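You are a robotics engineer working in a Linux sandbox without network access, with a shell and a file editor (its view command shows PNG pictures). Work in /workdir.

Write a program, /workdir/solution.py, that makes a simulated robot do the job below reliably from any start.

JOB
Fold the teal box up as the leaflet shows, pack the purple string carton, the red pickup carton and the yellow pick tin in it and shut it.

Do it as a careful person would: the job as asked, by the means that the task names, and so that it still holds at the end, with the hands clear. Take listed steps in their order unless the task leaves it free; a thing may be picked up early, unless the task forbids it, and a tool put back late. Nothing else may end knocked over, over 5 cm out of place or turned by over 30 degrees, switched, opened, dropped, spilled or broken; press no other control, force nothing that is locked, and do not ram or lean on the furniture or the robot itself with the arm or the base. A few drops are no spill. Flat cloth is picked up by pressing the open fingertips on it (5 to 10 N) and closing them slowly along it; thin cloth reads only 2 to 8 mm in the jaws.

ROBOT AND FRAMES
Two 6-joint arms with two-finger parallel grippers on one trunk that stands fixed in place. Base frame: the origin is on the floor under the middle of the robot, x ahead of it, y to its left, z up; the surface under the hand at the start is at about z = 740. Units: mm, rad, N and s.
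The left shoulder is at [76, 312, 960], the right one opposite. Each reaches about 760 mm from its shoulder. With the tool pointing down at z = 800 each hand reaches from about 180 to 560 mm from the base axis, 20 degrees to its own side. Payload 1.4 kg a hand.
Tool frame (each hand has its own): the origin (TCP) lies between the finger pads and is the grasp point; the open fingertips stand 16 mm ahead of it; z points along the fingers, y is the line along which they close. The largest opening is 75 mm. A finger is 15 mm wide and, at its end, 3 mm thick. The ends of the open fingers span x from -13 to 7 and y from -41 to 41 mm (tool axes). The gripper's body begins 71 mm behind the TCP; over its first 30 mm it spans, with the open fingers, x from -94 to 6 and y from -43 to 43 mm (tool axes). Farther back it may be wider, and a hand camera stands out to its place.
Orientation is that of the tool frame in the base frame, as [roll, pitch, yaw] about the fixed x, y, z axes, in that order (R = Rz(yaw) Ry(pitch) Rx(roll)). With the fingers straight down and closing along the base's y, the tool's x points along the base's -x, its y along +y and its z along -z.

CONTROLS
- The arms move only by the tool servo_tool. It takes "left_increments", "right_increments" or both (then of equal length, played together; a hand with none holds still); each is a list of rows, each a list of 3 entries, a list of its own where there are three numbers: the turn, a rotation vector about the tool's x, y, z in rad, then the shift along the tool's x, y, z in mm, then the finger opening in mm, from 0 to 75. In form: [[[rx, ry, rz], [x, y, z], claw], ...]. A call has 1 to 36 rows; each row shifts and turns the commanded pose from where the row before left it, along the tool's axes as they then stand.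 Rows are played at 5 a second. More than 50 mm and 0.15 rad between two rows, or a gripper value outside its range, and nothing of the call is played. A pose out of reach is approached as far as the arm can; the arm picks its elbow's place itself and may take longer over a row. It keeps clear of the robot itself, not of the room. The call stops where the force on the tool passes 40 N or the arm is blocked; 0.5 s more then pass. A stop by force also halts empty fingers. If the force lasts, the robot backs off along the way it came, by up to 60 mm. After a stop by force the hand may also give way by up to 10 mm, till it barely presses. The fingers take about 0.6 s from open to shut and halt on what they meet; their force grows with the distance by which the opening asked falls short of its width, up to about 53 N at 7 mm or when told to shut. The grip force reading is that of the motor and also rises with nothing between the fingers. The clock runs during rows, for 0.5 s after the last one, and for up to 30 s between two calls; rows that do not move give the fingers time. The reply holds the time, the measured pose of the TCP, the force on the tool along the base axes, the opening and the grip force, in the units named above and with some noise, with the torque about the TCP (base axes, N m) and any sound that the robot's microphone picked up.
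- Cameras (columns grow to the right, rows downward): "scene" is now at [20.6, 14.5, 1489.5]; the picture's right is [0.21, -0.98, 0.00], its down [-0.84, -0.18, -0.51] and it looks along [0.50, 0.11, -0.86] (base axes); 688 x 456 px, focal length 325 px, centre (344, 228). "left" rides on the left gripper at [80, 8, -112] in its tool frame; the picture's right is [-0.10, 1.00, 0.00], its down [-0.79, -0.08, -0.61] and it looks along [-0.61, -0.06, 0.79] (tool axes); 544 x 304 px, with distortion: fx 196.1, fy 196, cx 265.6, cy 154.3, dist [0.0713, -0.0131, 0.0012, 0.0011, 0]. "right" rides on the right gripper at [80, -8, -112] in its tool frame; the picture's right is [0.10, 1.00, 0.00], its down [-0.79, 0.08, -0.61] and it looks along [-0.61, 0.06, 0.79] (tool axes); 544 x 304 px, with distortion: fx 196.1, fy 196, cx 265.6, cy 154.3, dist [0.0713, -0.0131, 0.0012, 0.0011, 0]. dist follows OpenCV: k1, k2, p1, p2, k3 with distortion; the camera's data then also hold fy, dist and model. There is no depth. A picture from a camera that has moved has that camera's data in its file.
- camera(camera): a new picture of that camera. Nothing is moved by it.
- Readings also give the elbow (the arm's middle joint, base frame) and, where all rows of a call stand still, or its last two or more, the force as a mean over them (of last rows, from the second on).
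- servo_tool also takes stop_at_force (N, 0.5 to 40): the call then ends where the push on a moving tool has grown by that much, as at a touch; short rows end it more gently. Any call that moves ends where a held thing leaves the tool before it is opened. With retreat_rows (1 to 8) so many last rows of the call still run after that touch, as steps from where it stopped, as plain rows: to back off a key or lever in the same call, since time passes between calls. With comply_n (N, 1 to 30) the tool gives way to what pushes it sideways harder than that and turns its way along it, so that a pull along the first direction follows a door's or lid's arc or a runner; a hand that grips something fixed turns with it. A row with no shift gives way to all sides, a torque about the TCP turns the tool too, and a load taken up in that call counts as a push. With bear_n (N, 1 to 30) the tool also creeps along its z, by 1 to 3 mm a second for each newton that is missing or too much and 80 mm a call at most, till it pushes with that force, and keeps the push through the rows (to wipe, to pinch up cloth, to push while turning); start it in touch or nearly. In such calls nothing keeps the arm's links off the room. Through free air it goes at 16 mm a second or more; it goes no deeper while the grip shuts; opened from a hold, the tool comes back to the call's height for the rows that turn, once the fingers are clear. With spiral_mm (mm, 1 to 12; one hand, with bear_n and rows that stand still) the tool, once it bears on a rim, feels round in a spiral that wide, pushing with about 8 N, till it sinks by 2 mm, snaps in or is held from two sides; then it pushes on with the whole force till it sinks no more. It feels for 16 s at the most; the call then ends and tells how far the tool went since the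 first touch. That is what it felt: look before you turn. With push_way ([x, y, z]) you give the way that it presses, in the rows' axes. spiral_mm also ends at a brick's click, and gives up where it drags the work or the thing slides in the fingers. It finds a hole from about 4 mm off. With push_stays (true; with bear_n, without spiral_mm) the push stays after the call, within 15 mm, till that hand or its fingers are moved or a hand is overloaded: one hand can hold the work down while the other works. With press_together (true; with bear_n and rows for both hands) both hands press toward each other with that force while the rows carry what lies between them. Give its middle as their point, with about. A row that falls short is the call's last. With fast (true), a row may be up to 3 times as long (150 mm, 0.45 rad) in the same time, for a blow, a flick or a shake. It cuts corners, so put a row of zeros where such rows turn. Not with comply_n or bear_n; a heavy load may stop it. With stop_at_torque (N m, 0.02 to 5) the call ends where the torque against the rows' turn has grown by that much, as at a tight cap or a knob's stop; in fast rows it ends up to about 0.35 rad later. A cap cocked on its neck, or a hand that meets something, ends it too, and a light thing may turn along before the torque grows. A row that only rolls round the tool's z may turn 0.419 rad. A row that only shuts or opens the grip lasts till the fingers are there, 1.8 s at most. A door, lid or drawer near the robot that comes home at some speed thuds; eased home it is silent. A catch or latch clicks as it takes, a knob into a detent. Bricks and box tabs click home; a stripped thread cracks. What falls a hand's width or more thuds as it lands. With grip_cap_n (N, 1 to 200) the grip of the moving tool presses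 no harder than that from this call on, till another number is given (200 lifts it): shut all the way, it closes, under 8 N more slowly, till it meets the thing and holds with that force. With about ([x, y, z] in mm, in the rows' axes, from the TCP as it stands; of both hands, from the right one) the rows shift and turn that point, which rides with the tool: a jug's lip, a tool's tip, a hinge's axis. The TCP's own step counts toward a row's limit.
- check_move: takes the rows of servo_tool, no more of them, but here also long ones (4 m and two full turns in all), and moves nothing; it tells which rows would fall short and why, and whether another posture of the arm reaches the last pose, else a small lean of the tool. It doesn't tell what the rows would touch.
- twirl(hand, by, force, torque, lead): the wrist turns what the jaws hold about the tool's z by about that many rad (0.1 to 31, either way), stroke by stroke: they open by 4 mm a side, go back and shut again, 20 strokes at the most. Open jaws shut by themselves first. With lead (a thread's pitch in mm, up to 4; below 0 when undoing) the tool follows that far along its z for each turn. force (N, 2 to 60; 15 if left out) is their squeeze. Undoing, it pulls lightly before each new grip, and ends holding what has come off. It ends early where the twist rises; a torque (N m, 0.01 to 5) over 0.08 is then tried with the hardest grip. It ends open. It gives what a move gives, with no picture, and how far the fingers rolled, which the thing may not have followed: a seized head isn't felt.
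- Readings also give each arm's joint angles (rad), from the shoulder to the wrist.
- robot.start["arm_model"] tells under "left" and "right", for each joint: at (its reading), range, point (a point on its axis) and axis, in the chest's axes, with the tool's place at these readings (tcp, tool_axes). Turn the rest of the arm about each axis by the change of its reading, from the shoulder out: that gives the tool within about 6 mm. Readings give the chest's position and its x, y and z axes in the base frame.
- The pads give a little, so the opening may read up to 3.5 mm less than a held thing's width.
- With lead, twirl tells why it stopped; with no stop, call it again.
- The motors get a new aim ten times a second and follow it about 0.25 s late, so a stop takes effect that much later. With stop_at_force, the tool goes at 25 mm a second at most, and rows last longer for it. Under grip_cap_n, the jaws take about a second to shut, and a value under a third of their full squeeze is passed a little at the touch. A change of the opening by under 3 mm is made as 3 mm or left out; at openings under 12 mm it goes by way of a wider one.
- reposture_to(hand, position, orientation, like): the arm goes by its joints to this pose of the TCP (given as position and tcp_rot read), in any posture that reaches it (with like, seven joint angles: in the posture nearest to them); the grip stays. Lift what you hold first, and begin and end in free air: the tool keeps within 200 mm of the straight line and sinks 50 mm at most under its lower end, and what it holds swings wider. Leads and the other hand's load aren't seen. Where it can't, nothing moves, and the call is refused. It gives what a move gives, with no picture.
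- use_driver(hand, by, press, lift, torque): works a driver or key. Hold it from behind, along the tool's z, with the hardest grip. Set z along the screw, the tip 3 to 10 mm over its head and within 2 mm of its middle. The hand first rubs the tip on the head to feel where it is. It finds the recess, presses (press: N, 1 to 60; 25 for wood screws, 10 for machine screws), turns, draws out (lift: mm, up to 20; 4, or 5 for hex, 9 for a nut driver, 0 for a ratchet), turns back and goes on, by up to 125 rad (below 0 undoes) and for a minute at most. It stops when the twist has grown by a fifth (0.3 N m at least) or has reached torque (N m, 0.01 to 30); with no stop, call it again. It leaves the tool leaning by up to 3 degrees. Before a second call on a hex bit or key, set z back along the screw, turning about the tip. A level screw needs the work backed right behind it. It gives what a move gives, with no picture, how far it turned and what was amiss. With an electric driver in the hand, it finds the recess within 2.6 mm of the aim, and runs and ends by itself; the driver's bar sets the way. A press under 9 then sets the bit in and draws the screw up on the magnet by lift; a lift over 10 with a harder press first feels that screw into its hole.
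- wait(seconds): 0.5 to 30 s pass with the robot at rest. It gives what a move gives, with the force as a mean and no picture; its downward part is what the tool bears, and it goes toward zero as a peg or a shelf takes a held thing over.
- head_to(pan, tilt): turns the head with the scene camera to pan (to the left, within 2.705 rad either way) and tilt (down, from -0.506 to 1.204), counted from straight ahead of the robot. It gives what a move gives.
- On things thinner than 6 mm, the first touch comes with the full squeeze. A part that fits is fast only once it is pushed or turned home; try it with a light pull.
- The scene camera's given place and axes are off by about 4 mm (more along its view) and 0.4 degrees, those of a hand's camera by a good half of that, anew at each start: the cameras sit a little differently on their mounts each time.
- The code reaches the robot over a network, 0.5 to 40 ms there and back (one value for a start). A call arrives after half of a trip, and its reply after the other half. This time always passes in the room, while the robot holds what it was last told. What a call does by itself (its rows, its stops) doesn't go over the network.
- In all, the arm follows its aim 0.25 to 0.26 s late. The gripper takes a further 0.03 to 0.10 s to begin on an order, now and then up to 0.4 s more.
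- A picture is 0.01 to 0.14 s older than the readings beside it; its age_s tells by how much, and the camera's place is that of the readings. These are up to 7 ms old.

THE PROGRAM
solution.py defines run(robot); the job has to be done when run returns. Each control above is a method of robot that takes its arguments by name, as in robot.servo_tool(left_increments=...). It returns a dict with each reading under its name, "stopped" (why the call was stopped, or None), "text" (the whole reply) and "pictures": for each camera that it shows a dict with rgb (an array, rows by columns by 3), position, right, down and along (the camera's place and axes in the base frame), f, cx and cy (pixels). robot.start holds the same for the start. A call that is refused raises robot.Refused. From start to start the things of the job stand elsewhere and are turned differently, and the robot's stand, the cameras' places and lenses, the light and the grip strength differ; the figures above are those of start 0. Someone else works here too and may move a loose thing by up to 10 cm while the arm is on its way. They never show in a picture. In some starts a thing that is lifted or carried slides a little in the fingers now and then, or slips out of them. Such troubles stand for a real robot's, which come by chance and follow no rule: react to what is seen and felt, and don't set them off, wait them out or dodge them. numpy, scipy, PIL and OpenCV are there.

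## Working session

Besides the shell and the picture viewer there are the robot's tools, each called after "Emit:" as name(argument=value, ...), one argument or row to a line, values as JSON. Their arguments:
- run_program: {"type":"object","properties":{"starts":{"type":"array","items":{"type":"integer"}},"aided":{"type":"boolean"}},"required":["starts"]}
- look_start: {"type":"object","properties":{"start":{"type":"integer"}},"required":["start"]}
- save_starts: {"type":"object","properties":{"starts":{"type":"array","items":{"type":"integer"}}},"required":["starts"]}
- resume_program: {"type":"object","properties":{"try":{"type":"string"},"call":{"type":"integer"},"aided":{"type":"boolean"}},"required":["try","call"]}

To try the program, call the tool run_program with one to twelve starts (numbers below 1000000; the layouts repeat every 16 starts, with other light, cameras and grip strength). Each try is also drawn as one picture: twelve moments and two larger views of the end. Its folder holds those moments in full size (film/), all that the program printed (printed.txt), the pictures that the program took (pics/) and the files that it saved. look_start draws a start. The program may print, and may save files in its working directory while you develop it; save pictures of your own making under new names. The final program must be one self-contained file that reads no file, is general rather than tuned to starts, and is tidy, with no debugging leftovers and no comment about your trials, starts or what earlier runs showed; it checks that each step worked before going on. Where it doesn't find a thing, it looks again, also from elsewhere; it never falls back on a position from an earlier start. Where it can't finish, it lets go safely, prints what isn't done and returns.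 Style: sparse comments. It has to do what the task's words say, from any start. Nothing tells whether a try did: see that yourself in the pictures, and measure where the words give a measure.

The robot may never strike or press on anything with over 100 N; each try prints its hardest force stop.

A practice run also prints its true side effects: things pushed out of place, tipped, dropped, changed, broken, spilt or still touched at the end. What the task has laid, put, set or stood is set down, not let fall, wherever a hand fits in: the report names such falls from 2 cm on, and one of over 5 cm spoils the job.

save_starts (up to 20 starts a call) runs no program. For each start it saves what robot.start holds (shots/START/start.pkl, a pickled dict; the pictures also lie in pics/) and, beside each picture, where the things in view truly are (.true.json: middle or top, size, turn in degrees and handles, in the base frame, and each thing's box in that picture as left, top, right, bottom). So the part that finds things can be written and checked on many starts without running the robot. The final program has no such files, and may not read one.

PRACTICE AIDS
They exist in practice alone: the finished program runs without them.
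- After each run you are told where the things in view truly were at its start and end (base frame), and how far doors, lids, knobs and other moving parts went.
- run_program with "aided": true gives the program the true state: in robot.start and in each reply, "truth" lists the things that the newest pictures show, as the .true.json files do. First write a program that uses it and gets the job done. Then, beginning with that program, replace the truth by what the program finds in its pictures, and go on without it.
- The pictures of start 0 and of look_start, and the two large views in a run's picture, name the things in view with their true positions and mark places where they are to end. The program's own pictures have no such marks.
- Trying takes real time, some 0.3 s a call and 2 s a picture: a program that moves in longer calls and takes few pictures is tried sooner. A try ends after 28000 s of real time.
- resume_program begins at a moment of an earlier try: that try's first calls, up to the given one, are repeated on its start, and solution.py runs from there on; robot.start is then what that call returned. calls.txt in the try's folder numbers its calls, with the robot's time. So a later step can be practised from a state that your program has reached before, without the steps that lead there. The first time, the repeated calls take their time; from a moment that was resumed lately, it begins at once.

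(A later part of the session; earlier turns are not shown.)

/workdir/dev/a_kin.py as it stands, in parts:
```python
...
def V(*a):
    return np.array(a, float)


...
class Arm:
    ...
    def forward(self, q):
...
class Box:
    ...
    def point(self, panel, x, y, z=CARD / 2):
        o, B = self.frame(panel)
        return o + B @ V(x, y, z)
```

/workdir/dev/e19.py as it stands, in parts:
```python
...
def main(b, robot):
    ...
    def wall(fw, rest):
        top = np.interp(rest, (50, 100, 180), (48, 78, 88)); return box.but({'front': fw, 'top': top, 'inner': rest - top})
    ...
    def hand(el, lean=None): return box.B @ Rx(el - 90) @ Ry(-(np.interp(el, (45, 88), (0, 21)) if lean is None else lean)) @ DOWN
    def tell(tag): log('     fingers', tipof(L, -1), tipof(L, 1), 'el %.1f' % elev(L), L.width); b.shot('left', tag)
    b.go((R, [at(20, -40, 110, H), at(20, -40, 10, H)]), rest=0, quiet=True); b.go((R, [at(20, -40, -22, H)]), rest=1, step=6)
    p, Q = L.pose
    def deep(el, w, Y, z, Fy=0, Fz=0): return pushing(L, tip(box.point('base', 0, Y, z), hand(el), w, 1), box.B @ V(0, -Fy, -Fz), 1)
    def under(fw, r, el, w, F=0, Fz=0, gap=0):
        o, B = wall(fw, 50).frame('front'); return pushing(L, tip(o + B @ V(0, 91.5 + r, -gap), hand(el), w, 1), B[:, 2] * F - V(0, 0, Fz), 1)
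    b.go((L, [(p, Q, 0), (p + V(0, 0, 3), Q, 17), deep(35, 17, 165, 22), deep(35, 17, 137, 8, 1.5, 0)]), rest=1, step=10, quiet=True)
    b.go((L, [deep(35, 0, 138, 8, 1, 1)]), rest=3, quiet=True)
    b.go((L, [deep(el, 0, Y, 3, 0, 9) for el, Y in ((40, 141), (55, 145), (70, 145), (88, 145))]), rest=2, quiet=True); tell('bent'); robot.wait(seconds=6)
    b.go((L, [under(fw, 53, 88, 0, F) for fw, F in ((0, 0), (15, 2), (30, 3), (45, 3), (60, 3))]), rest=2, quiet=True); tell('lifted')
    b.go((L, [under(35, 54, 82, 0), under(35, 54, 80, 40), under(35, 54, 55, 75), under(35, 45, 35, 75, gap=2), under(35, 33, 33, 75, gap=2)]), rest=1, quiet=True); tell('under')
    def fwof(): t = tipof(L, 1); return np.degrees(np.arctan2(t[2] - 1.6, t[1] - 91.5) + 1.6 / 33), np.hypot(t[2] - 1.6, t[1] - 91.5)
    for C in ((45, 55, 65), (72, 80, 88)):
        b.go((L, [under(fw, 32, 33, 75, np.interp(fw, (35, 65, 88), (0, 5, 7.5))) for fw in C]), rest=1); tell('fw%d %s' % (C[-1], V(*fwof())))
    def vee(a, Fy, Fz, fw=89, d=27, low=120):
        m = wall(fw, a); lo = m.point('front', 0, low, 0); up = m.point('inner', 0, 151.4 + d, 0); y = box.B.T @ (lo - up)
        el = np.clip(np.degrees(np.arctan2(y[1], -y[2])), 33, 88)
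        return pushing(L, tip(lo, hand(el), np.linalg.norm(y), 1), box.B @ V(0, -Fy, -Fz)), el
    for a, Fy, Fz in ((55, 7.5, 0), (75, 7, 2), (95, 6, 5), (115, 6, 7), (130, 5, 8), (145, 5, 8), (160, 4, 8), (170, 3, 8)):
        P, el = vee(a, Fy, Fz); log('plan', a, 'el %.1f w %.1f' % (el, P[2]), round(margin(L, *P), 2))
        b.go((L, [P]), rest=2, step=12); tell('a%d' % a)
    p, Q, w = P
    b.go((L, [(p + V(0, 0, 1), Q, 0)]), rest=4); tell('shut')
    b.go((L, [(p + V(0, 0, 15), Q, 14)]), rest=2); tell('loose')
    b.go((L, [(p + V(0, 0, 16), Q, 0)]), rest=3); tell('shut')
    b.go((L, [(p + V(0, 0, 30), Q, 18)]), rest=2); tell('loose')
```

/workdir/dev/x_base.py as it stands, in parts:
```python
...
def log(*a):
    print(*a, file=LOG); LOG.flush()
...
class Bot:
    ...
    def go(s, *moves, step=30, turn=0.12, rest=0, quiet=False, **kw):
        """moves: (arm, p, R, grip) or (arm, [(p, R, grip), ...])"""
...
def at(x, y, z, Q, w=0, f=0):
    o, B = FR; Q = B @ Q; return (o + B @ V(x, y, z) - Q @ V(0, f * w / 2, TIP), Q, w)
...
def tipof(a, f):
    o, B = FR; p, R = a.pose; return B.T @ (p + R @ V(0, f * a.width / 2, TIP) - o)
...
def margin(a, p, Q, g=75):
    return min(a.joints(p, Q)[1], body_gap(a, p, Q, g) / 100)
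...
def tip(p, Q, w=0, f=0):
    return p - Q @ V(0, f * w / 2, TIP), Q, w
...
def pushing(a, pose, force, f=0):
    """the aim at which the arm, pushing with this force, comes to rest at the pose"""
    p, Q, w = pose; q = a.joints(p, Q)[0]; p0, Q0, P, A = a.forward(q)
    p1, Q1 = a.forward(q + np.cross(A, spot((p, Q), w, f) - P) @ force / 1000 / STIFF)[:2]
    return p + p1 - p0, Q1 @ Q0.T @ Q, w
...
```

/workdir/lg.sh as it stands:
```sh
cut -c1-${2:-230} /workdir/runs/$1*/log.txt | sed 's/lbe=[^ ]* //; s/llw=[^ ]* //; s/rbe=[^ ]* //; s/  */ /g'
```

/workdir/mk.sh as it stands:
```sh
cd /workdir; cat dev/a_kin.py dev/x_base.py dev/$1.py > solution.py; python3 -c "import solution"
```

```bash
cd /workdir; sh lg.sh 055 260 | grep -v '^plan'
```

```text
 [0 scene ] fw=0.9 iw=33.6 lfe=77.0 ls=86.6 rfe=82.9 rs=87.1 wt=8.9 box [391.0, -233.0, 741.0] 180.0 tilt 0
432 right tip [ 24. -40. 3.2] err [ 4.1 -0.1 25.2] rot [ 0.4 -0.4 -0.2] F [-2.2 -0.9 14. ] w 0.0 
 fingers [ -2.5 142.3 3.4] [ -2.5 144.8 3.2] el 86.3 2.5
 [1 left bent] iw=-0.8 lfe=77.0 ls=86.6 rfe=82.9 rs=87.1 wt=87.5 box [391.0, -233.0, 741.0] 180.0 tilt 0
 fingers [ -1.7 129.3 41.9] [ -1.7 131.5 41.9] el 89.6 2.2
 [2 left lifted] fw=40.1 lfe=79.1 ls=83.8 rfe=82.9 rs=87.0 wt=49.1 box [391.0, -232.0, 742.0] -180.0 tilt 0
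 fingers [ 1.7 96.4 63.8] [ -2.7 141.7 4.2] el 37.2 75.0
 [3 left under] fw=4.8 iw=10.2 lfe=77.2 ls=83.8 rfe=82.9 rs=87.0 wt=49.9 box [391.0, -233.0, 741.0] -180.0 tilt 0
452 left tip [ 0.5 109.5 46. ] err [ 4.5 37.5 -40. ] rot [8.3 6.3 3.8] F [-1.8 12.2 0.9] w 75.0 
 fingers [ 3.7 86.8 75.6] [ -2.8 132.3 16.4] el 37.5 75.0
 [4 left fw65 [22.7 43.4]] fw=16.7 iw=10.2 lfe=77.1 ls=83.8 rfe=82.9 rs=87.0 wt=49.7 box [391.0, -238.0, 741.0] -179.0 tilt 0
453 left tip [-3.4 82.7 60.5] err [ 4.3 22.5 -26.3] rot [5.5 3.4 2.5] F [ 4.8 3.3 -3.4] w 75.0 
 fingers [-3.9 56.2 91.3] [-5.8 99. 29.7] el 34.8 75.0
 [5 left fw88 [77.9 29.1]] fw=58.6 iw=9.9 lfe=82.2 ls=80.6 rfe=85.0 rs=85.4 wt=48.9 box [391.0, -239.0, 741.0] -179.0 tilt 0
454 left tip [-5.8 91.8 42.2] err [ 1.3 23.8 -27.4] rot [6.1 3.7 2.1] F [1.1 6.8 0.2] w 57.4 
 fingers [-6.4 68.8 65.3] [ -8.4 102.7 19.1] el 36.2 57.4
 [6 left a55] fw=34.9 iw=25.0 lfe=77.1 ls=80.5 rfe=83.0 rs=85.3 wt=68.6 box [391.0, -244.0, 741.0] -178.0 tilt 0
456 left tip [-4.5 97. 36.9] err [ 2.7 22.8 -17.7] rot [4.7 2.9 2.4] F [-1.2 8.4 1.7] w 51.5 
 fingers [-6.9 67.8 55.2] [ -8.9 103.8 18.5] el 44.4 51.5
 [7 left a75] fw=36.7 iw=89.1 lfe=77.1 ls=80.5 rfe=83.0 rs=85.3 wt=15.5 box [391.0, -245.0, 741.0] -178.0 tilt 0
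458 left tip [-3.9 98.7 29. ] err [ 6.4 17.3 -2.9] rot [2. 2. 1.6] F [-0.3 6.9 2.5] w 49.9 
 fingers [-6.5 66.1 43.3] [ -8.2 107. 14.8] el 55.2 49.9
 [8 left a95] fw=36.4 iw=101.4 lfe=78.1 ls=80.5 rfe=83.0 rs=85.3 wt=14.2 box [391.0, -245.0, 741.0] -178.0 tilt 0
459 left tip [-2.1 94.2 28.6] err [12.5 10.2 10.4] rot [0.3 1. 1.8] F [1.8 6.4 4.3] w 49.9 
 fingers [-4.6 59.5 39.4] [ -6.1 104.5 17.9] el 64.7 49.9
 [9 left a115] fw=45.3 iw=101.5 lfe=91.8 ls=80.9 rfe=83.0 rs=85.3 wt=14.8 box [391.0, -245.0, 741.0] -178.0 tilt 0
460 left tip [-0.5 91.6 27.8] err [15.3 2.4 19.9] rot [-1.8 -0.2 2.1] F [0.6 4.6 5.4] w 49.9 
 fingers [-3. 55.9 35.9] [ -4.4 103.1 19.6] el 71.3 49.9
 [10 left a130] fw=51.5 iw=101.5 lfe=101.5 ls=82.6 rfe=89.9 rs=85.5 wt=15.3 box [391.0, -245.0, 741.0] -178.0 tilt 0
462 left tip [ 1.1 88.2 27. ] err [17.7 0.8 21.3] rot [-1.9 -1.1 2.4] F [2.3 3.2 5. ] w 49.9 
 fingers [-1.3 51.8 32.2] [ -2.6 100.5 21.8] el 78.3 49.9
 [11 left a145] fw=58.5 iw=101.6 lfe=111.9 ls=85.5 rfe=99.5 rs=86.8 wt=15.6 box [391.0, -245.0, 741.0] -178.0 tilt 0
463 left tip [ 3.3 87.6 24.8] err [19.2 -3.5 24.1] rot [-3.3 -1.3 2.2] F [6.1 0.4 3. ] w 49.9 
 fingers [ 0.9 50.8 27.1] [ -0.4 100.5 22.6] el 85.4 49.9
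 [12 left a160] fw=62.6 iw=101.6 lfe=115.6 ls=91.3 rfe=107.0 rs=90.8 wt=18.3 box [391.0, -245.0, 741.0] -178.0 tilt 0
464 left tip [ 3.6 88. 24.6] err [ 18. -10.5 25.9] rot [-4.2 -1.5 2.1] F [ 4.1 -1.4 4.9] w 49.9 
 fingers [ 1.2 51.3 26.7] [ -0.1 101. 22.4] el 85.5 49.9
 [13 left a170] fw=62.7 iw=101.6 lfe=114.2 ls=91.2 rfe=106.0 rs=90.8 wt=18.4 box [391.0, -245.0, 741.0] -178.0 tilt 0
466 left tip [ 3.6 88. 24.6] err [ 18. -10.6 24.9] rot [-4.2 -1.5 2.1] F [ 3.5 -0.7 4.8] w 49.9 
 fingers [ 1.2 51.3 26.7] [ -0.1 101. 22.4] el 85.5 49.9
 [14 left shut] fw=62.7 iw=101.6 lfe=111.7 ls=91.1 rfe=104.9 rs=90.8 wt=18.4 box [391.0, -245.0, 741.0] -178.0 tilt 0
467 left tip [ 3.5 88.3 25.5] err [ 17.7 -10.6 11.9] rot [-4.1 -1.5 2.1] F [3.4 0.4 1. ] w 49.9 
 fingers [ 1.1 51.5 27.6] [ -0.2 101.2 23.3] el 85.6 49.9
 [15 left loose] fw=62.7 iw=101.5 lfe=110.2 ls=91.1 rfe=104.2 rs=90.8 wt=18.4 box [391.0, -245.0, 741.0] -178.0 tilt 0
468 left tip [ 3.5 88.4 25.5] err [ 17.7 -10.5 10.9] rot [-4.1 -1.5 2.1] F [3.1 1.1 0.7] w 49.9 
 fingers [ 1.1 51.6 27.6] [ -0.2 101.3 23.3] el 85.6 49.9
 [16 left shut] fw=62.7 iw=101.5 lfe=108.3 ls=91.0 rfe=103.3 rs=90.8 wt=18.4 box [391.0, -244.0, 741.0] -178.0 tilt 0
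469 left tip [ 2.3 89. 26.3] err [16.5 -9.2 -2.4] rot [-3.6 -1.3 2.3] F [-5.6 15.5 -0.5] w 49.9 
 fingers [-0.1 53.1 28.2] [ -1.5 102.9 24.4] el 86.2 49.9
 [17 left loose] fw=62.8 iw=101.5 lfe=107.0 ls=91.0 rfe=102.7 rs=90.8 wt=18.5 box [391.0, -244.0, 742.0] -177.0 tilt 0
```

```bash
cd /workdir; python3 - <<'E'
s=open('dev/e19.py').read()
a=s.index("    b.go((L, [under(fw, 53, 88, 0, F)"); e=s.index("    def fwof")
s=s[:a]+'''    b.go((L, [under(fw, 56, 88, 0, F) for fw, F in ((3, 0), (15, 3), (30, 5), (45, 6), (62, 6))]), rest=2, quiet=True); tell('lifted')
    b.go((L, [under(35, 56, 84, 0), under(35, 57, 82, 30, gap=8), deep(60, 75, 160, 20), deep(36, 75, 165, 9), deep(33, 75, 127, 8)]), rest=1, quiet=True); tell('under')
'''+s[e:]
s=s.replace("for C in ((45, 55, 65), (72, 80, 88)):","for C in ((25, 35, 45, 55, 65), (72, 80, 88)):")
open('dev/e19.py','w').write(s)
E
sh mk.sh e19
```

```text
(no output)
```

Emit:
resume_program(
  try="045_start1",
  call=200,
  aided=true,
)

```text
start 1: the program ran to its end; ended at 470 s after 40 calls; force stops 0; side effects: order box is still touched; order box front is still touched; order box roll is still touched; order box inner is still touched; picture: runs/056_start1/film.png
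truly, at the start (base frame, mm): teal box middle [424.0, -125.0, 741.0], turned -177.0 degrees; purple string carton middle [483.0, 184.0, 750.0], turned -95.0 degrees; teal box inside top [424.0, -127.0, 743.0], turned -177.0 degrees; red pickup carton middle [396.0, 186.0, 753.0], turned -102.0 degrees; yellow pick tin middle [656.0, 148.0, 749.0], turned -2.0 degrees; teal box right side middle [296.0, -132.0, 741.0], turned to -0.0 degrees (shut 90.0, open 0.0); teal box right front ear middle [290.0, -14.0, 741.0], turned to -0.0 degrees (shut 90.0, open 0.0); teal box right back ear middle [302.0, -249.0, 741.0], turned to 0.0 degrees (shut 90.0, open 0.0); teal box front wall middle [418.0, -7.0, 741.0], turned to -0.0 degrees (shut 90.0, open 0.0); teal box wall top middle [416.0, 23.0, 741.0], turned to -0.0 degrees (shut 90.0, open 0.0); teal box inner wall middle [415.0, 52.0, 741.0], turned to -0.0 degrees (shut 90.0, open 0.0); teal box back wall middle [430.0, -243.0, 741.0], turned to -0.0 degrees (shut 90.0, open 0.0); caddy middle [500.0, 440.0, 756.0], turned -90.0 degrees; teal box right lid wing middle [318.0, -366.0, 741.0], turned to 0.0 degrees (shut 90.0, open 0.0); teal box left side middle [552.0, -118.0, 741.0], turned to 0.0 degrees (shut 90.0, open 0.0); teal box left front ear middle [546.0, -1.0, 741.0], turned to -0.0 degrees (shut 90.0, open 0.0)
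truly, at the end (base frame, mm): teal box middle [389.0, -241.0, 748.0], turned -177.0 degrees; purple string carton middle [483.0, 184.0, 750.0], turned -95.0 degrees; teal box inside top [389.0, -243.0, 749.0], turned -177.0 degrees; yellow pick tin middle [656.0, 148.0, 749.0], turned -2.0 degrees; teal box inner wall middle [385.0, -158.0, 808.0], turned to 111.1 degrees (shut 90.0, open 0.0); teal box front wall middle [384.0, -142.0, 780.0], turned to 67.4 degrees (shut 90.0, open 0.0); teal box wall top middle [383.0, -133.0, 808.0], turned to 5.1 degrees (shut 90.0, open 0.0); teal box left back ear middle [466.0, -332.0, 767.0], turned to 80.6 degrees (shut 90.0, open 0.0); teal box back wall middle [395.0, -359.0, 741.0], turned to 4.2 degrees (shut 90.0, open 0.0); teal box left side middle [490.0, -238.0, 775.0], turned to 91.4 degrees (shut 90.0, open 0.0); teal box left front ear middle [477.0, -178.0, 779.0], turned to 161.8 degrees (shut 90.0, open 0.0); teal box right front ear middle [294.0, -188.0, 779.0], turned to 162.2 degrees (shut 90.0, open 0.0); teal box right back ear middle [322.0, -339.0, 767.0], turned to 82.8 degrees (shut 90.0, open 0.0); teal box right side middle [288.0, -249.0, 775.0], turned to 91.5 degrees (shut 90.0, open 0.0); teal box lid middle [401.0, -472.0, 742.0], turned to -0.1 degrees (shut 90.0, open 0.0); teal box left lid wing middle [519.0, -470.0, 742.0], turned to 1.0 degrees (shut 90.0, open 0.0)
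truly, parts that move: teal box right side turns from 90 (shut) to 0 (open) degrees: -0 at the start, -0 to 91.9 on the way, 91.5 at the end; teal box right front ear turns from 90 (shut) to 0 (open) degrees: -0 at the start, -0 to 162.4 on the way, 162.2 at the end; teal box right back ear turns from 90 (shut) to 0 (open) degrees: 0 at the start, 0 to 82.9 on the way, 82.8 at the end; teal box front wall turns from 90 (shut) to 0 (open) degrees: -0 at the start, -0.1 to 79.3 on the way, 67.4 at the end; teal box wall top turns from 90 (shut) to 0 (open) degrees: -0 at the start, -5.7 to 87.5 on the way, 5.1 at the end; teal box inner wall turns from 90 (shut) to 0 (open) degrees: -0 at the start, -0.8 to 124.7 on the way, 111.1 at the end; teal box back wall turns from 90 (shut) to 0 (open) degrees: -0 at the start, -0 to 4.7 on the way, 4.2 at the end; teal box right lid wing turns from 90 (shut) to 0 (open) degrees: 0 at the start, 0 to 0.1 on the way, 0.1 at the end
```

```bash
cd /workdir; sh lg.sh 056 260 | grep -v '^plan'
```

```text
 [0 scene ] fw=0.9 iw=33.6 lfe=77.0 ls=86.6 rfe=82.9 rs=87.1 wt=8.9 box [391.0, -233.0, 741.0] 180.0 tilt 0
432 right tip [ 24. -40. 3.2] err [ 4.1 -0.1 25.2] rot [ 0.4 -0.4 -0.2] F [-2.2 -0.9 14. ] w 0.0 
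 fingers [ -2.5 142.3 3.4] [ -2.5 144.8 3.2] el 86.3 2.5
 [1 left bent] iw=-0.8 lfe=77.0 ls=86.6 rfe=82.9 rs=87.1 wt=87.5 box [391.0, -233.0, 741.0] 180.0 tilt 0
 fingers [ -3.2 118.8 52.9] [ -3.2 121. 52.8] el 87.5 2.2
 [2 left lifted] fw=55.4 lfe=82.0 ls=81.8 rfe=84.7 rs=85.8 wt=31.6 box [390.0, -232.0, 742.0] -179.0 tilt 0
 fingers [ 1.1 86.1 72.6] [ 1. 127. 9.7] el 33.0 75.0
 [3 left under] fw=24.4 iw=6.2 lfe=77.1 ls=81.8 rfe=83.0 rs=85.8 wt=50.0 box [390.0, -232.0, 741.0] -179.0 tilt 0
453 left tip [ 2.7 88.3 56.1] err [ 3.8 17.9 -29.5] rot [4.6 2.6 2.1] F [-0.6 4.8 -2. ] w 75.0 
 fingers [ 0.7 68.5 87.2] [ -0.4 110.3 25. ] el 33.9 75.0
 [4 left fw65 [54. 30.]] fw=48.7 iw=6.2 lfe=78.9 ls=80.5 rfe=83.3 rs=85.6 wt=49.8 box [390.0, -232.0, 742.0] -179.0 tilt 0
454 left tip [ 1.6 73.7 62.9] err [ 8.2 19.8 -23.8] rot [4.7 2.2 2.8] F [-1.3 7.2 1.1] w 75.0 
 fingers [-0.3 53.7 94. ] [-1. 95.7 31.8] el 34.0 75.0
 [5 left fw88 [84.9 30.5]] fw=79.3 iw=6.2 lfe=87.1 ls=79.9 rfe=87.9 rs=84.4 wt=49.8 box [390.0, -232.0, 741.0] -179.0 tilt 0
455 left tip [-1.2 86.2 42.4] err [ 5. 25.1 -27.2] rot [6.4 3.6 2.7] F [2.2 8.1 2.1] w 55.5 
 fingers [-2.7 70.6 64.6] [ -4.8 103.6 20.1] el 36.5 55.5
 [6 left a55] fw=38.6 iw=26.8 lfe=80.5 ls=82.0 rfe=83.0 rs=84.4 wt=84.8 box [390.0, -241.0, 741.0] -178.0 tilt 0
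457 left tip [ 0.1 92.4 40.1] err [ 6.3 21.4 -14.5] rot [4.4 2.8 2.5] F [-1.1 9. 1.5] w 52.4 
 fingers [-3.1 66.1 58.9] [ -5.2 102.6 21.3] el 44.1 52.4
 [7 left a75] fw=42.8 iw=54.0 lfe=89.3 ls=85.8 rfe=88.5 rs=86.1 wt=64.6 box [390.0, -241.0, 741.0] -178.0 tilt 0
458 left tip [-0.2 88.9 38.2] err [ 9.2 12.2 6.2] rot [-0.1 1.9 1.4] F [0.2 8.1 4.3] w 47.1 
 fingers [-3.6 62. 52.3] [-5. 99.6 24. ] el 53.1 47.1
 [8 left a95] fw=51.8 iw=100.8 lfe=133.3 ls=90.5 rfe=134.0 rs=90.5 wt=21.5 box [390.0, -241.0, 741.0] -177.0 tilt 0
459 left tip [ 1.2 84.5 39.9] err [13.9 5.6 21.4] rot [-2.9 2.3 0.8] F [-1.7 14.2 4.1] w 45.3 
 fingers [-3.6 56.6 50.8] [-4.8 96.3 29. ] el 61.4 45.3
 [9 left a115] bw=0.9 fw=59.6 iw=124.7 lfe=156.4 ls=91.9 rfe=157.0 rs=91.9 wt=-5.7 box [390.0, -241.0, 743.0] -177.0 tilt 1
461 left tip [ 1.1 81.3 43.7] err [15.4 -2.6 35.5] rot [-5.6 2.8 0.7] F [ 0.1 11.4 6.9] w 45.9 
 fingers [-3.6 52.1 52.7] [-4.8 94.4 34.7] el 67.2 45.9
 [10 left a130] bw=2.6 fw=62.7 iw=122.9 lfe=160.0 ls=91.7 rfe=160.7 rs=91.8 wt=-4.9 box [390.0, -241.0, 745.0] -177.0 tilt 2
462 left tip [ 2. 78.1 48.5] err [17.5 -3.7 42.7] rot [-6.3 3. 1.5] F [ 1.8 11.8 8.8] w 46.8 
 fingers [-2.4 47.7 55.3] [-3.9 92.5 41.8] el 73.6 46.8
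 [11 left a145] bw=4.7 fw=64.6 iw=119.4 lfe=160.5 ls=91.4 rfe=161.2 rs=91.6 wt=-2.1 box [390.0, -242.0, 749.0] -177.0 tilt 5
463 left tip [ 5. 80.6 43.8] err [19.4 -6.7 43.2] rot [-5.9 1.2 2.7] F [ 0.3 11.6 8.7] w 48.7 
 fingers [ 0.8 47.6 47.2] [-1.2 95.8 40.5] el 82.8 48.7
 [12 left a160] bw=4.6 fw=65.3 iw=112.1 lfe=161.2 ls=91.4 rfe=161.9 rs=91.6 wt=5.2 box [390.0, -242.0, 749.0] -177.0 tilt 5
464 left tip [ 5.2 80.6 43. ] err [ 17.8 -14.2 44.5] rot [-7. 1.1 2.6] F [2.6 5.3 8.2] w 48.7 
 fingers [ 0.9 47.7 46.3] [-1. 95.9 39.7] el 82.8 48.7
 [13 left a170] bw=4.3 fw=65.9 iw=111.8 lfe=161.5 ls=91.4 rfe=162.1 rs=91.6 wt=5.3 box [390.0, -242.0, 748.0] -177.0 tilt 4
466 left tip [ 5.1 80.5 42.2] err [ 17.7 -14.3 42.7] rot [-7. 1.1 2.5] F [1.9 6.1 8.1] w 48.7 
 fingers [ 0.8 47.6 45.6] [-1.1 95.8 38.9] el 82.8 48.7
 [14 left shut] bw=4.0 fw=66.5 iw=111.4 lfe=161.8 ls=91.5 rfe=162.3 rs=91.6 wt=5.3 box [390.0, -242.0, 748.0] -177.0 tilt 4
467 left tip [ 5.2 80.6 42.7] err [ 17.7 -14.4 29.3] rot [-7. 1. 2.5] F [2.9 2.6 3.8] w 48.7 
 fingers [ 0.9 47.6 46. ] [-1. 95.8 39.4] el 82.8 48.7
 [15 left loose] bw=3.9 fw=66.9 iw=111.2 lfe=161.9 ls=91.5 rfe=162.3 rs=91.6 wt=5.3 box [390.0, -242.0, 748.0] -177.0 tilt 4
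468 left tip [ 5.2 80.4 42.6] err [ 17.6 -14.6 28.2] rot [-6.9 0.7 2.5] F [2.9 2.9 4.3] w 48.7 
 fingers [ 0.9 47.5 45.9] [-1. 95.7 39.3] el 82.9 48.7
 [16 left shut] bw=3.9 fw=67.3 iw=111.1 lfe=161.9 ls=91.5 rfe=162.4 rs=91.6 wt=5.2 box [389.0, -242.0, 747.0] -177.0 tilt 4
470 left tip [ 5.6 81.2 44. ] err [ 16.8 -14. 15.6] rot [-6.5 0.6 2.8] F [-4.2 13.4 0.6] w 48.7 
 fingers [ 0.3 48.3 47.1] [-1.7 96.6 40.9] el 83.4 48.7
 [17 left loose] bw=4.2 fw=67.4 iw=111.1 lfe=161.8 ls=91.4 rfe=162.2 rs=91.5 wt=5.1 box [389.0, -241.0, 748.0] -177.0 tilt 4
```

```bash
cd /workdir
python3 - <<'E'
s=open('dev/e19.py').read()
a=s.index("    def fwof"); e=s.index("    p, Q, w = P")
s=s[:a]+'''    def fwof(): t = tipof(L, 1); return np.degrees(np.arctan2(t[2] - 1.6, t[1] - 91.5) + 1.6 / 43), np.hypot(t[2] - 1.6, t[1] - 91.5)
    b.go((R, [pushing(R, at(22, -40, 3, H), box.B @ V(0, 3, -15))]), rest=1)
    for C in ((25, 35, 45, 55, 65), (72, 80, 88), (90,)):
        b.go((L, [under(fw, 44, 33, 75, np.interp(fw, (25, 60, 88, 90), (0, 5.5, 8.5, 10))) for fw in C]), rest=1); tell('fw%d %s' % (C[-1], V(*fwof())))
    def vee(a, Fy, Fz, z, fw=90, d=28, lift=0):
        m = wall(fw, a); lo = m.point('front', 0, 90 + z, 0); up = m.point('inner', 0, 151.4 + d, -lift); y = box.B.T @ (lo - up)
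        el = np.clip(np.degrees(np.arctan2(y[1], -y[2])), 33, 88)
        return pushing(L, tip(lo, hand(el), np.linalg.norm(y), 1), box.B @ V(0, -Fy, -Fz)), el
    for a, Fy, Fz, z, lift in ((55, 10, 0, 45, 6), (75, 9, 4, 41, 0), (95, 8, 8, 35, 0), (115, 7, 10, 30, 0), (130, 6, 10, 28, 0), (145, 5, 10, 27, 0), (160, 4, 9, 26, 0), (170, 3, 8, 26, 0)):
        P, el = vee(a, Fy, Fz, z, lift=lift); log('plan', a, 'el %.1f w %.1f' % (el, P[2]), round(margin(L, *P), 2))
        b.go((L, [P]), rest=2, step=12); tell('a%d' % a)
'''+s[e:]
s=s.replace("deep(33, 75, 127, 8)","deep(33, 75, 134, 10)")
open('dev/e19.py','w').write(s)
E
sh mk.sh e19
```

```text
(no output)
```

Emit:
resume_program(
  try="045_start1",
  call=200,
  aided=true,
)

```text
start 1: the program ran to its end; ended at 474 s after 45 calls; force stops 0; side effects: order box is still touched; order box front is still touched; order box inner is still touched; picture: runs/057_start1/film.png
truly, at the start (base frame, mm): teal box middle [424.0, -125.0, 741.0], turned -177.0 degrees; purple string carton middle [483.0, 184.0, 750.0], turned -95.0 degrees; teal box inside top [424.0, -127.0, 743.0], turned -177.0 degrees; red pickup carton middle [396.0, 186.0, 753.0], turned -102.0 degrees; yellow pick tin middle [656.0, 148.0, 749.0], turned -2.0 degrees; teal box right side middle [296.0, -132.0, 741.0], turned to -0.0 degrees (shut 90.0, open 0.0); teal box right front ear middle [290.0, -14.0, 741.0], turned to -0.0 degrees (shut 90.0, open 0.0); teal box right back ear middle [302.0, -249.0, 741.0], turned to 0.0 degrees (shut 90.0, open 0.0); teal box front wall middle [418.0, -7.0, 741.0], turned to -0.0 degrees (shut 90.0, open 0.0); teal box wall top middle [416.0, 23.0, 741.0], turned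 to -0.0 degrees (shut 90.0, open 0.0); teal box inner wall middle [415.0, 52.0, 741.0], turned to -0.0 degrees (shut 90.0, open 0.0); teal box back wall middle [430.0, -243.0, 741.0], turned to -0.0 degrees (shut 90.0, open 0.0); caddy middle [500.0, 440.0, 756.0], turned -90.0 degrees; teal box right lid wing middle [318.0, -366.0, 741.0], turned to 0.0 degrees (shut 90.0, open 0.0); teal box left side middle [552.0, -118.0, 741.0], turned to 0.0 degrees (shut 90.0, open 0.0); teal box left front ear middle [546.0, -1.0, 741.0], turned to -0.0 degrees (shut 90.0, open 0.0)
truly, at the end (base frame, mm): teal box middle [389.0, -236.0, 741.0], turned -179.0 degrees; purple string carton middle [483.0, 184.0, 750.0], turned -95.0 degrees; teal box inside top [389.0, -238.0, 743.0], turned -179.0 degrees; yellow pick tin middle [656.0, 148.0, 749.0], turned -2.0 degrees; teal box wall top middle [388.0, -147.0, 795.0], turned to 90.2 degrees (shut 90.0, open 0.0); teal box inner wall middle [388.0, -159.0, 770.0], turned to 70.5 degrees (shut 90.0, open 0.0); teal box front wall middle [388.0, -144.0, 768.0], turned to 88.8 degrees (shut 90.0, open 0.0); teal box left back ear middle [464.0, -328.0, 768.0], turned to 80.6 degrees (shut 90.0, open 0.0); teal box back wall middle [392.0, -354.0, 741.0], turned to 0.1 degrees (shut 90.0, open 0.0); teal box left side middle [491.0, -234.0, 768.0], turned to 89.9 degrees (shut 90.0, open 0.0); teal box right back ear middle [319.0, -329.0, 768.0], turned to 82.8 degrees (shut 90.0, open 0.0); teal box right side middle [288.0, -238.0, 768.0], turned to 90.0 degrees (shut 90.0, open 0.0); teal box lid middle [394.0, -467.0, 742.0], turned to -0.1 degrees (shut 90.0, open 0.0); teal box left lid wing middle [512.0, -468.0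, 742.0], turned to 1.0 degrees (shut 90.0, open 0.0); teal box right lid wing middle [276.0, -473.0, 742.0], turned to 0.1 degrees (shut 90.0, open 0.0); teal box lid flap middle [396.0, -576.0, 741.0], turned to -0.0 degrees (shut 90.0, open 0.0)
truly, parts that move: teal box right side turns from 90 (shut) to 0 (open) degrees: -0 at the start, -0 to 90.1 on the way, 90 at the end; teal box right front ear turns from 90 (shut) to 0 (open) degrees: -0 at the start, -0 to 106.4 on the way, 89.5 at the end; teal box right back ear turns from 90 (shut) to 0 (open) degrees: 0 at the start, 0 to 82.9 on the way, 82.8 at the end; teal box front wall turns from 90 (shut) to 0 (open) degrees: -0 at the start, -0.1 to 91.6 on the way, 88.8 at the end; teal box wall top turns from 90 (shut) to 0 (open) degrees: -0 at the start, -0 to 93.6 on the way, 90.2 at the end; teal box inner wall turns from 90 (shut) to 0 (open) degrees: -0 at the start, -0.5 to 72.5 on the way, 70.5 at the end; teal box back wall turns from 90 (shut) to 0 (open) degrees: -0 at the start, -0 to 0.4 on the way, 0.1 at the end; teal box right lid wing turns from 90 (shut) to 0 (open) degrees: 0 at the start, 0 to 0.1 on the way, 0.1 at the end
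```

```bash
cd /workdir; sh lg.sh 057 260 | grep -v '^plan' | tail -n +6
```

```text
 [2 left lifted] fw=57.6 lfe=82.5 ls=81.7 rfe=85.0 rs=85.7 wt=29.3 box [391.0, -232.0, 742.0] -180.0 tilt 0
 fingers [ 1.3 95.3 73.5] [ 0.8 136.6 10.9] el 33.4 75.0
 [3 left under] fw=25.6 iw=6.4 lfe=77.1 ls=81.7 rfe=83.0 rs=85.7 wt=49.8 box [390.0, -232.0, 741.0] -180.0 tilt 0
451 right tip [ 23.4 -40. 3.2] err [19.2 -2.2 26.8] rot [ 0.7 -3.6 -1.4] F [-0.5 -3.4 14.2] w 0.0 
453 left tip [ 1.3 87.6 74. ] err [ 4.6 14.9 -27. ] rot [4.1 2.1 2.2] F [-0.9 3.6 -3.8] w 75.0 
 fingers [ 0.3 68.3 105.6] [ 0.4 108.9 42.5] el 32.8 75.0
 [4 left fw65 [69.1 44.4]] fw=64.9 iw=6.5 lfe=83.5 ls=79.8 rfe=85.6 rs=84.5 wt=49.7 box [390.0, -232.0, 741.0] -180.0 tilt 0
454 left tip [-0.7 68. 80.6] err [ 8.2 16.2 -20.4] rot [3.9 1.4 2.7] F [-3. 6.9 0.1] w 75.0 
 fingers [ -2.1 48.6 112. ] [-1.3 89.4 49.1] el 32.9 75.0
 [5 left fw88 [94.7 47.5]] fw=90.8 iw=6.5 lfe=97.7 ls=80.3 rfe=95.5 rs=84.4 wt=47.6 box [390.0, -232.0, 741.0] -180.0 tilt 0
455 left tip [-0.6 67.1 80.9] err [ 10.6 19.9 -22.6] rot [4.4 1.8 3.1] F [-2.2 8.8 1.1] w 75.0 
 fingers [ -1.9 47.7 112.3] [-1.3 88.5 49.4] el 32.9 75.0
 [6 left fw90 [95.7 47.9]] fw=91.4 iw=6.5 lfe=98.7 ls=80.4 rfe=103.5 rs=84.2 wt=47.6 box [390.0, -232.0, 741.0] -180.0 tilt 0
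457 left tip [-2.3 73.2 67.3] err [ 7.9 18. -19. ] rot [4.1 2.6 2.7] F [ 1.2 5.6 -0.2] w 45.0 
 fingers [-3.1 61.2 85.7] [-3.4 87.2 48.9] el 35.3 45.0
 [7 left a55] fw=91.4 iw=6.5 lfe=98.7 ls=80.4 rfe=103.3 rs=84.2 wt=47.6 box [389.0, -234.0, 741.0] -179.0 tilt 0
458 left tip [-1.5 72. 59.5] err [10.7 16.1 2.7] rot [2.1 1. 2. ] F [-1.2 8.3 4.8] w 41.9 
 fingers [-4.6 54.3 72.2] [-5. 87.6 46.8] el 52.8 41.9
 [8 left a75] fw=91.6 iw=19.5 lfe=98.8 ls=80.6 rfe=106.4 rs=84.1 wt=46.4 box [389.0, -234.0, 741.0] -179.0 tilt 0
460 left tip [-2.1 71.7 54. ] err [15.2 5.7 29.6] rot [-1.3 -0.2 0.9] F [-0.8 8.4 8.1] w 41.9 
 fingers [-5.3 52.6 64.6] [-5.4 88.7 43.3] el 59.5 41.9
 [9 left a95] fw=91.5 iw=30.0 lfe=98.8 ls=81.6 rfe=104.1 rs=84.1 wt=49.0 box [389.0, -234.0, 741.0] -179.0 tilt 0
461 left tip [-2.2 72.5 50.4] err [18.1 -1.6 45.8] rot [-3.5 -1. 0.6] F [-1.7 9.3 12.1] w 38.1 
 fingers [-5.5 54.4 58.7] [-5.4 88.6 42.1] el 64.2 38.1
 [10 left a115] fw=91.3 iw=36.9 lfe=98.8 ls=82.6 rfe=102.0 rs=84.1 wt=52.0 box [389.0, -234.0, 741.0] -179.0 tilt 0
462 left tip [-2.4 73.6 48.3] err [17.6 -4.2 49.7] rot [-3.6 -1.3 0.8] F [-1.3 9.7 13.3] w 34.7 
 fingers [-5.7 56.4 54.5] [-5.7 88.8 42.1] el 69.0 34.7
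 [11 left a130] fw=91.1 iw=49.9 lfe=97.7 ls=83.3 rfe=99.3 rs=84.1 wt=49.2 box [389.0, -234.0, 741.0] -179.0 tilt 0
465 left tip [-2.9 76.6 29.2] err [16.3 -6.2 35.6] rot [-2.8 -2.5 0.8] F [-1.4 8.3 9.6] w 25.7 ['stopped in row 3 (left hand): the held thing left the tool; the comman']
 fingers [-6.3 63.1 32.4] [-6.2 88. 25.9] el 75.3 25.7
 [12 left a145] fw=90.5 iw=55.6 lfe=91.4 ls=89.5 rfe=91.9 rs=89.5 wt=91.6 box [389.0, -236.0, 741.0] -179.0 tilt 0
467 left tip [-2.3 81.4 24.5] err [14.5 -6.5 30.5] rot [-3.1 -1.7 0.6] F [ 6.1 -5.1 9.5] w 18.3 ['stopped in row 3 (left hand): the held thing left the tool; the comman']
 fingers [-5.8 69.4 26.3] [-5.7 87.3 22.7] el 78.7 18.3
 [13 left a160] fw=88.9 iw=68.2 lfe=89.6 ls=90.0 rfe=89.6 rs=90.1 wt=93.2 box [390.0, -236.0, 741.0] -179.0 tilt 0
468 left tip [-3.4 82.3 25.4] err [11.5 -8.9 29.8] rot [-3.5 -1.9 0.6] F [2.5 0.7 6.7] w 18.3 
 fingers [-5.8 70.1 26.8] [-5.8 88.2 24.1] el 81.6 18.3
 [14 left a170] fw=88.9 iw=68.7 lfe=89.6 ls=90.0 rfe=89.6 rs=90.0 wt=92.8 box [390.0, -236.0, 741.0] -179.0 tilt 0
470 left tip [-3.4 82.3 25.1] err [11.5 -8.9 28.5] rot [-3.4 -1.8 0.7] F [-1.9 6.5 7.4] w 17.7 
 fingers [-5.8 70.5 26.4] [-5.9 88. 23.9] el 81.8 17.7
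 [15 left shut] fw=88.9 iw=70.0 lfe=89.6 ls=90.0 rfe=89.6 rs=90.0 wt=91.9 box [390.0, -236.0, 741.0] -179.0 tilt 0
471 left tip [-3.4 82.7 26. ] err [11.4 -8.7 15.4] rot [-3.4 -1.8 0.7] F [-5.4 11.6 2.1] w 18.0 
 fingers [-5.9 70.7 27.2] [-5.9 88.5 24.7] el 81.8 18.0
 [16 left loose] fw=88.9 iw=71.0 lfe=89.6 ls=90.0 rfe=89.6 rs=90.0 wt=91.2 box [390.0, -236.0, 741.0] -179.0 tilt 0
472 left tip [-3.3 82.8 26.1] err [11.5 -8.6 14.5] rot [-3.3 -1.8 0.7] F [-4.6 12. 1.5] w 17.4 
 fingers [-5.8 71.2 27.3] [-5.8 88.4 24.8] el 81.9 17.4
 [17 left shut] fw=88.8 iw=72.5 lfe=89.5 ls=90.0 rfe=89.5 rs=90.0 wt=90.2 box [390.0, -236.0, 741.0] -179.0 tilt 0
474 left tip [-5.4 83.3 31.4] err [ 9.3 -8.6 5.8] rot [-2.5 -2. 0.7] F [-0.5 4.7 0. ] w 18.3 
 fingers [-7.8 71.1 32.6] [-7.8 89.3 30.3] el 82.8 18.3
 [18 left loose] fw=88.8 iw=70.5 lfe=89.5 ls=89.9 rfe=89.5 rs=90.0 wt=90.2 box [389.0, -236.0, 741.0] -179.0 tilt 0
```

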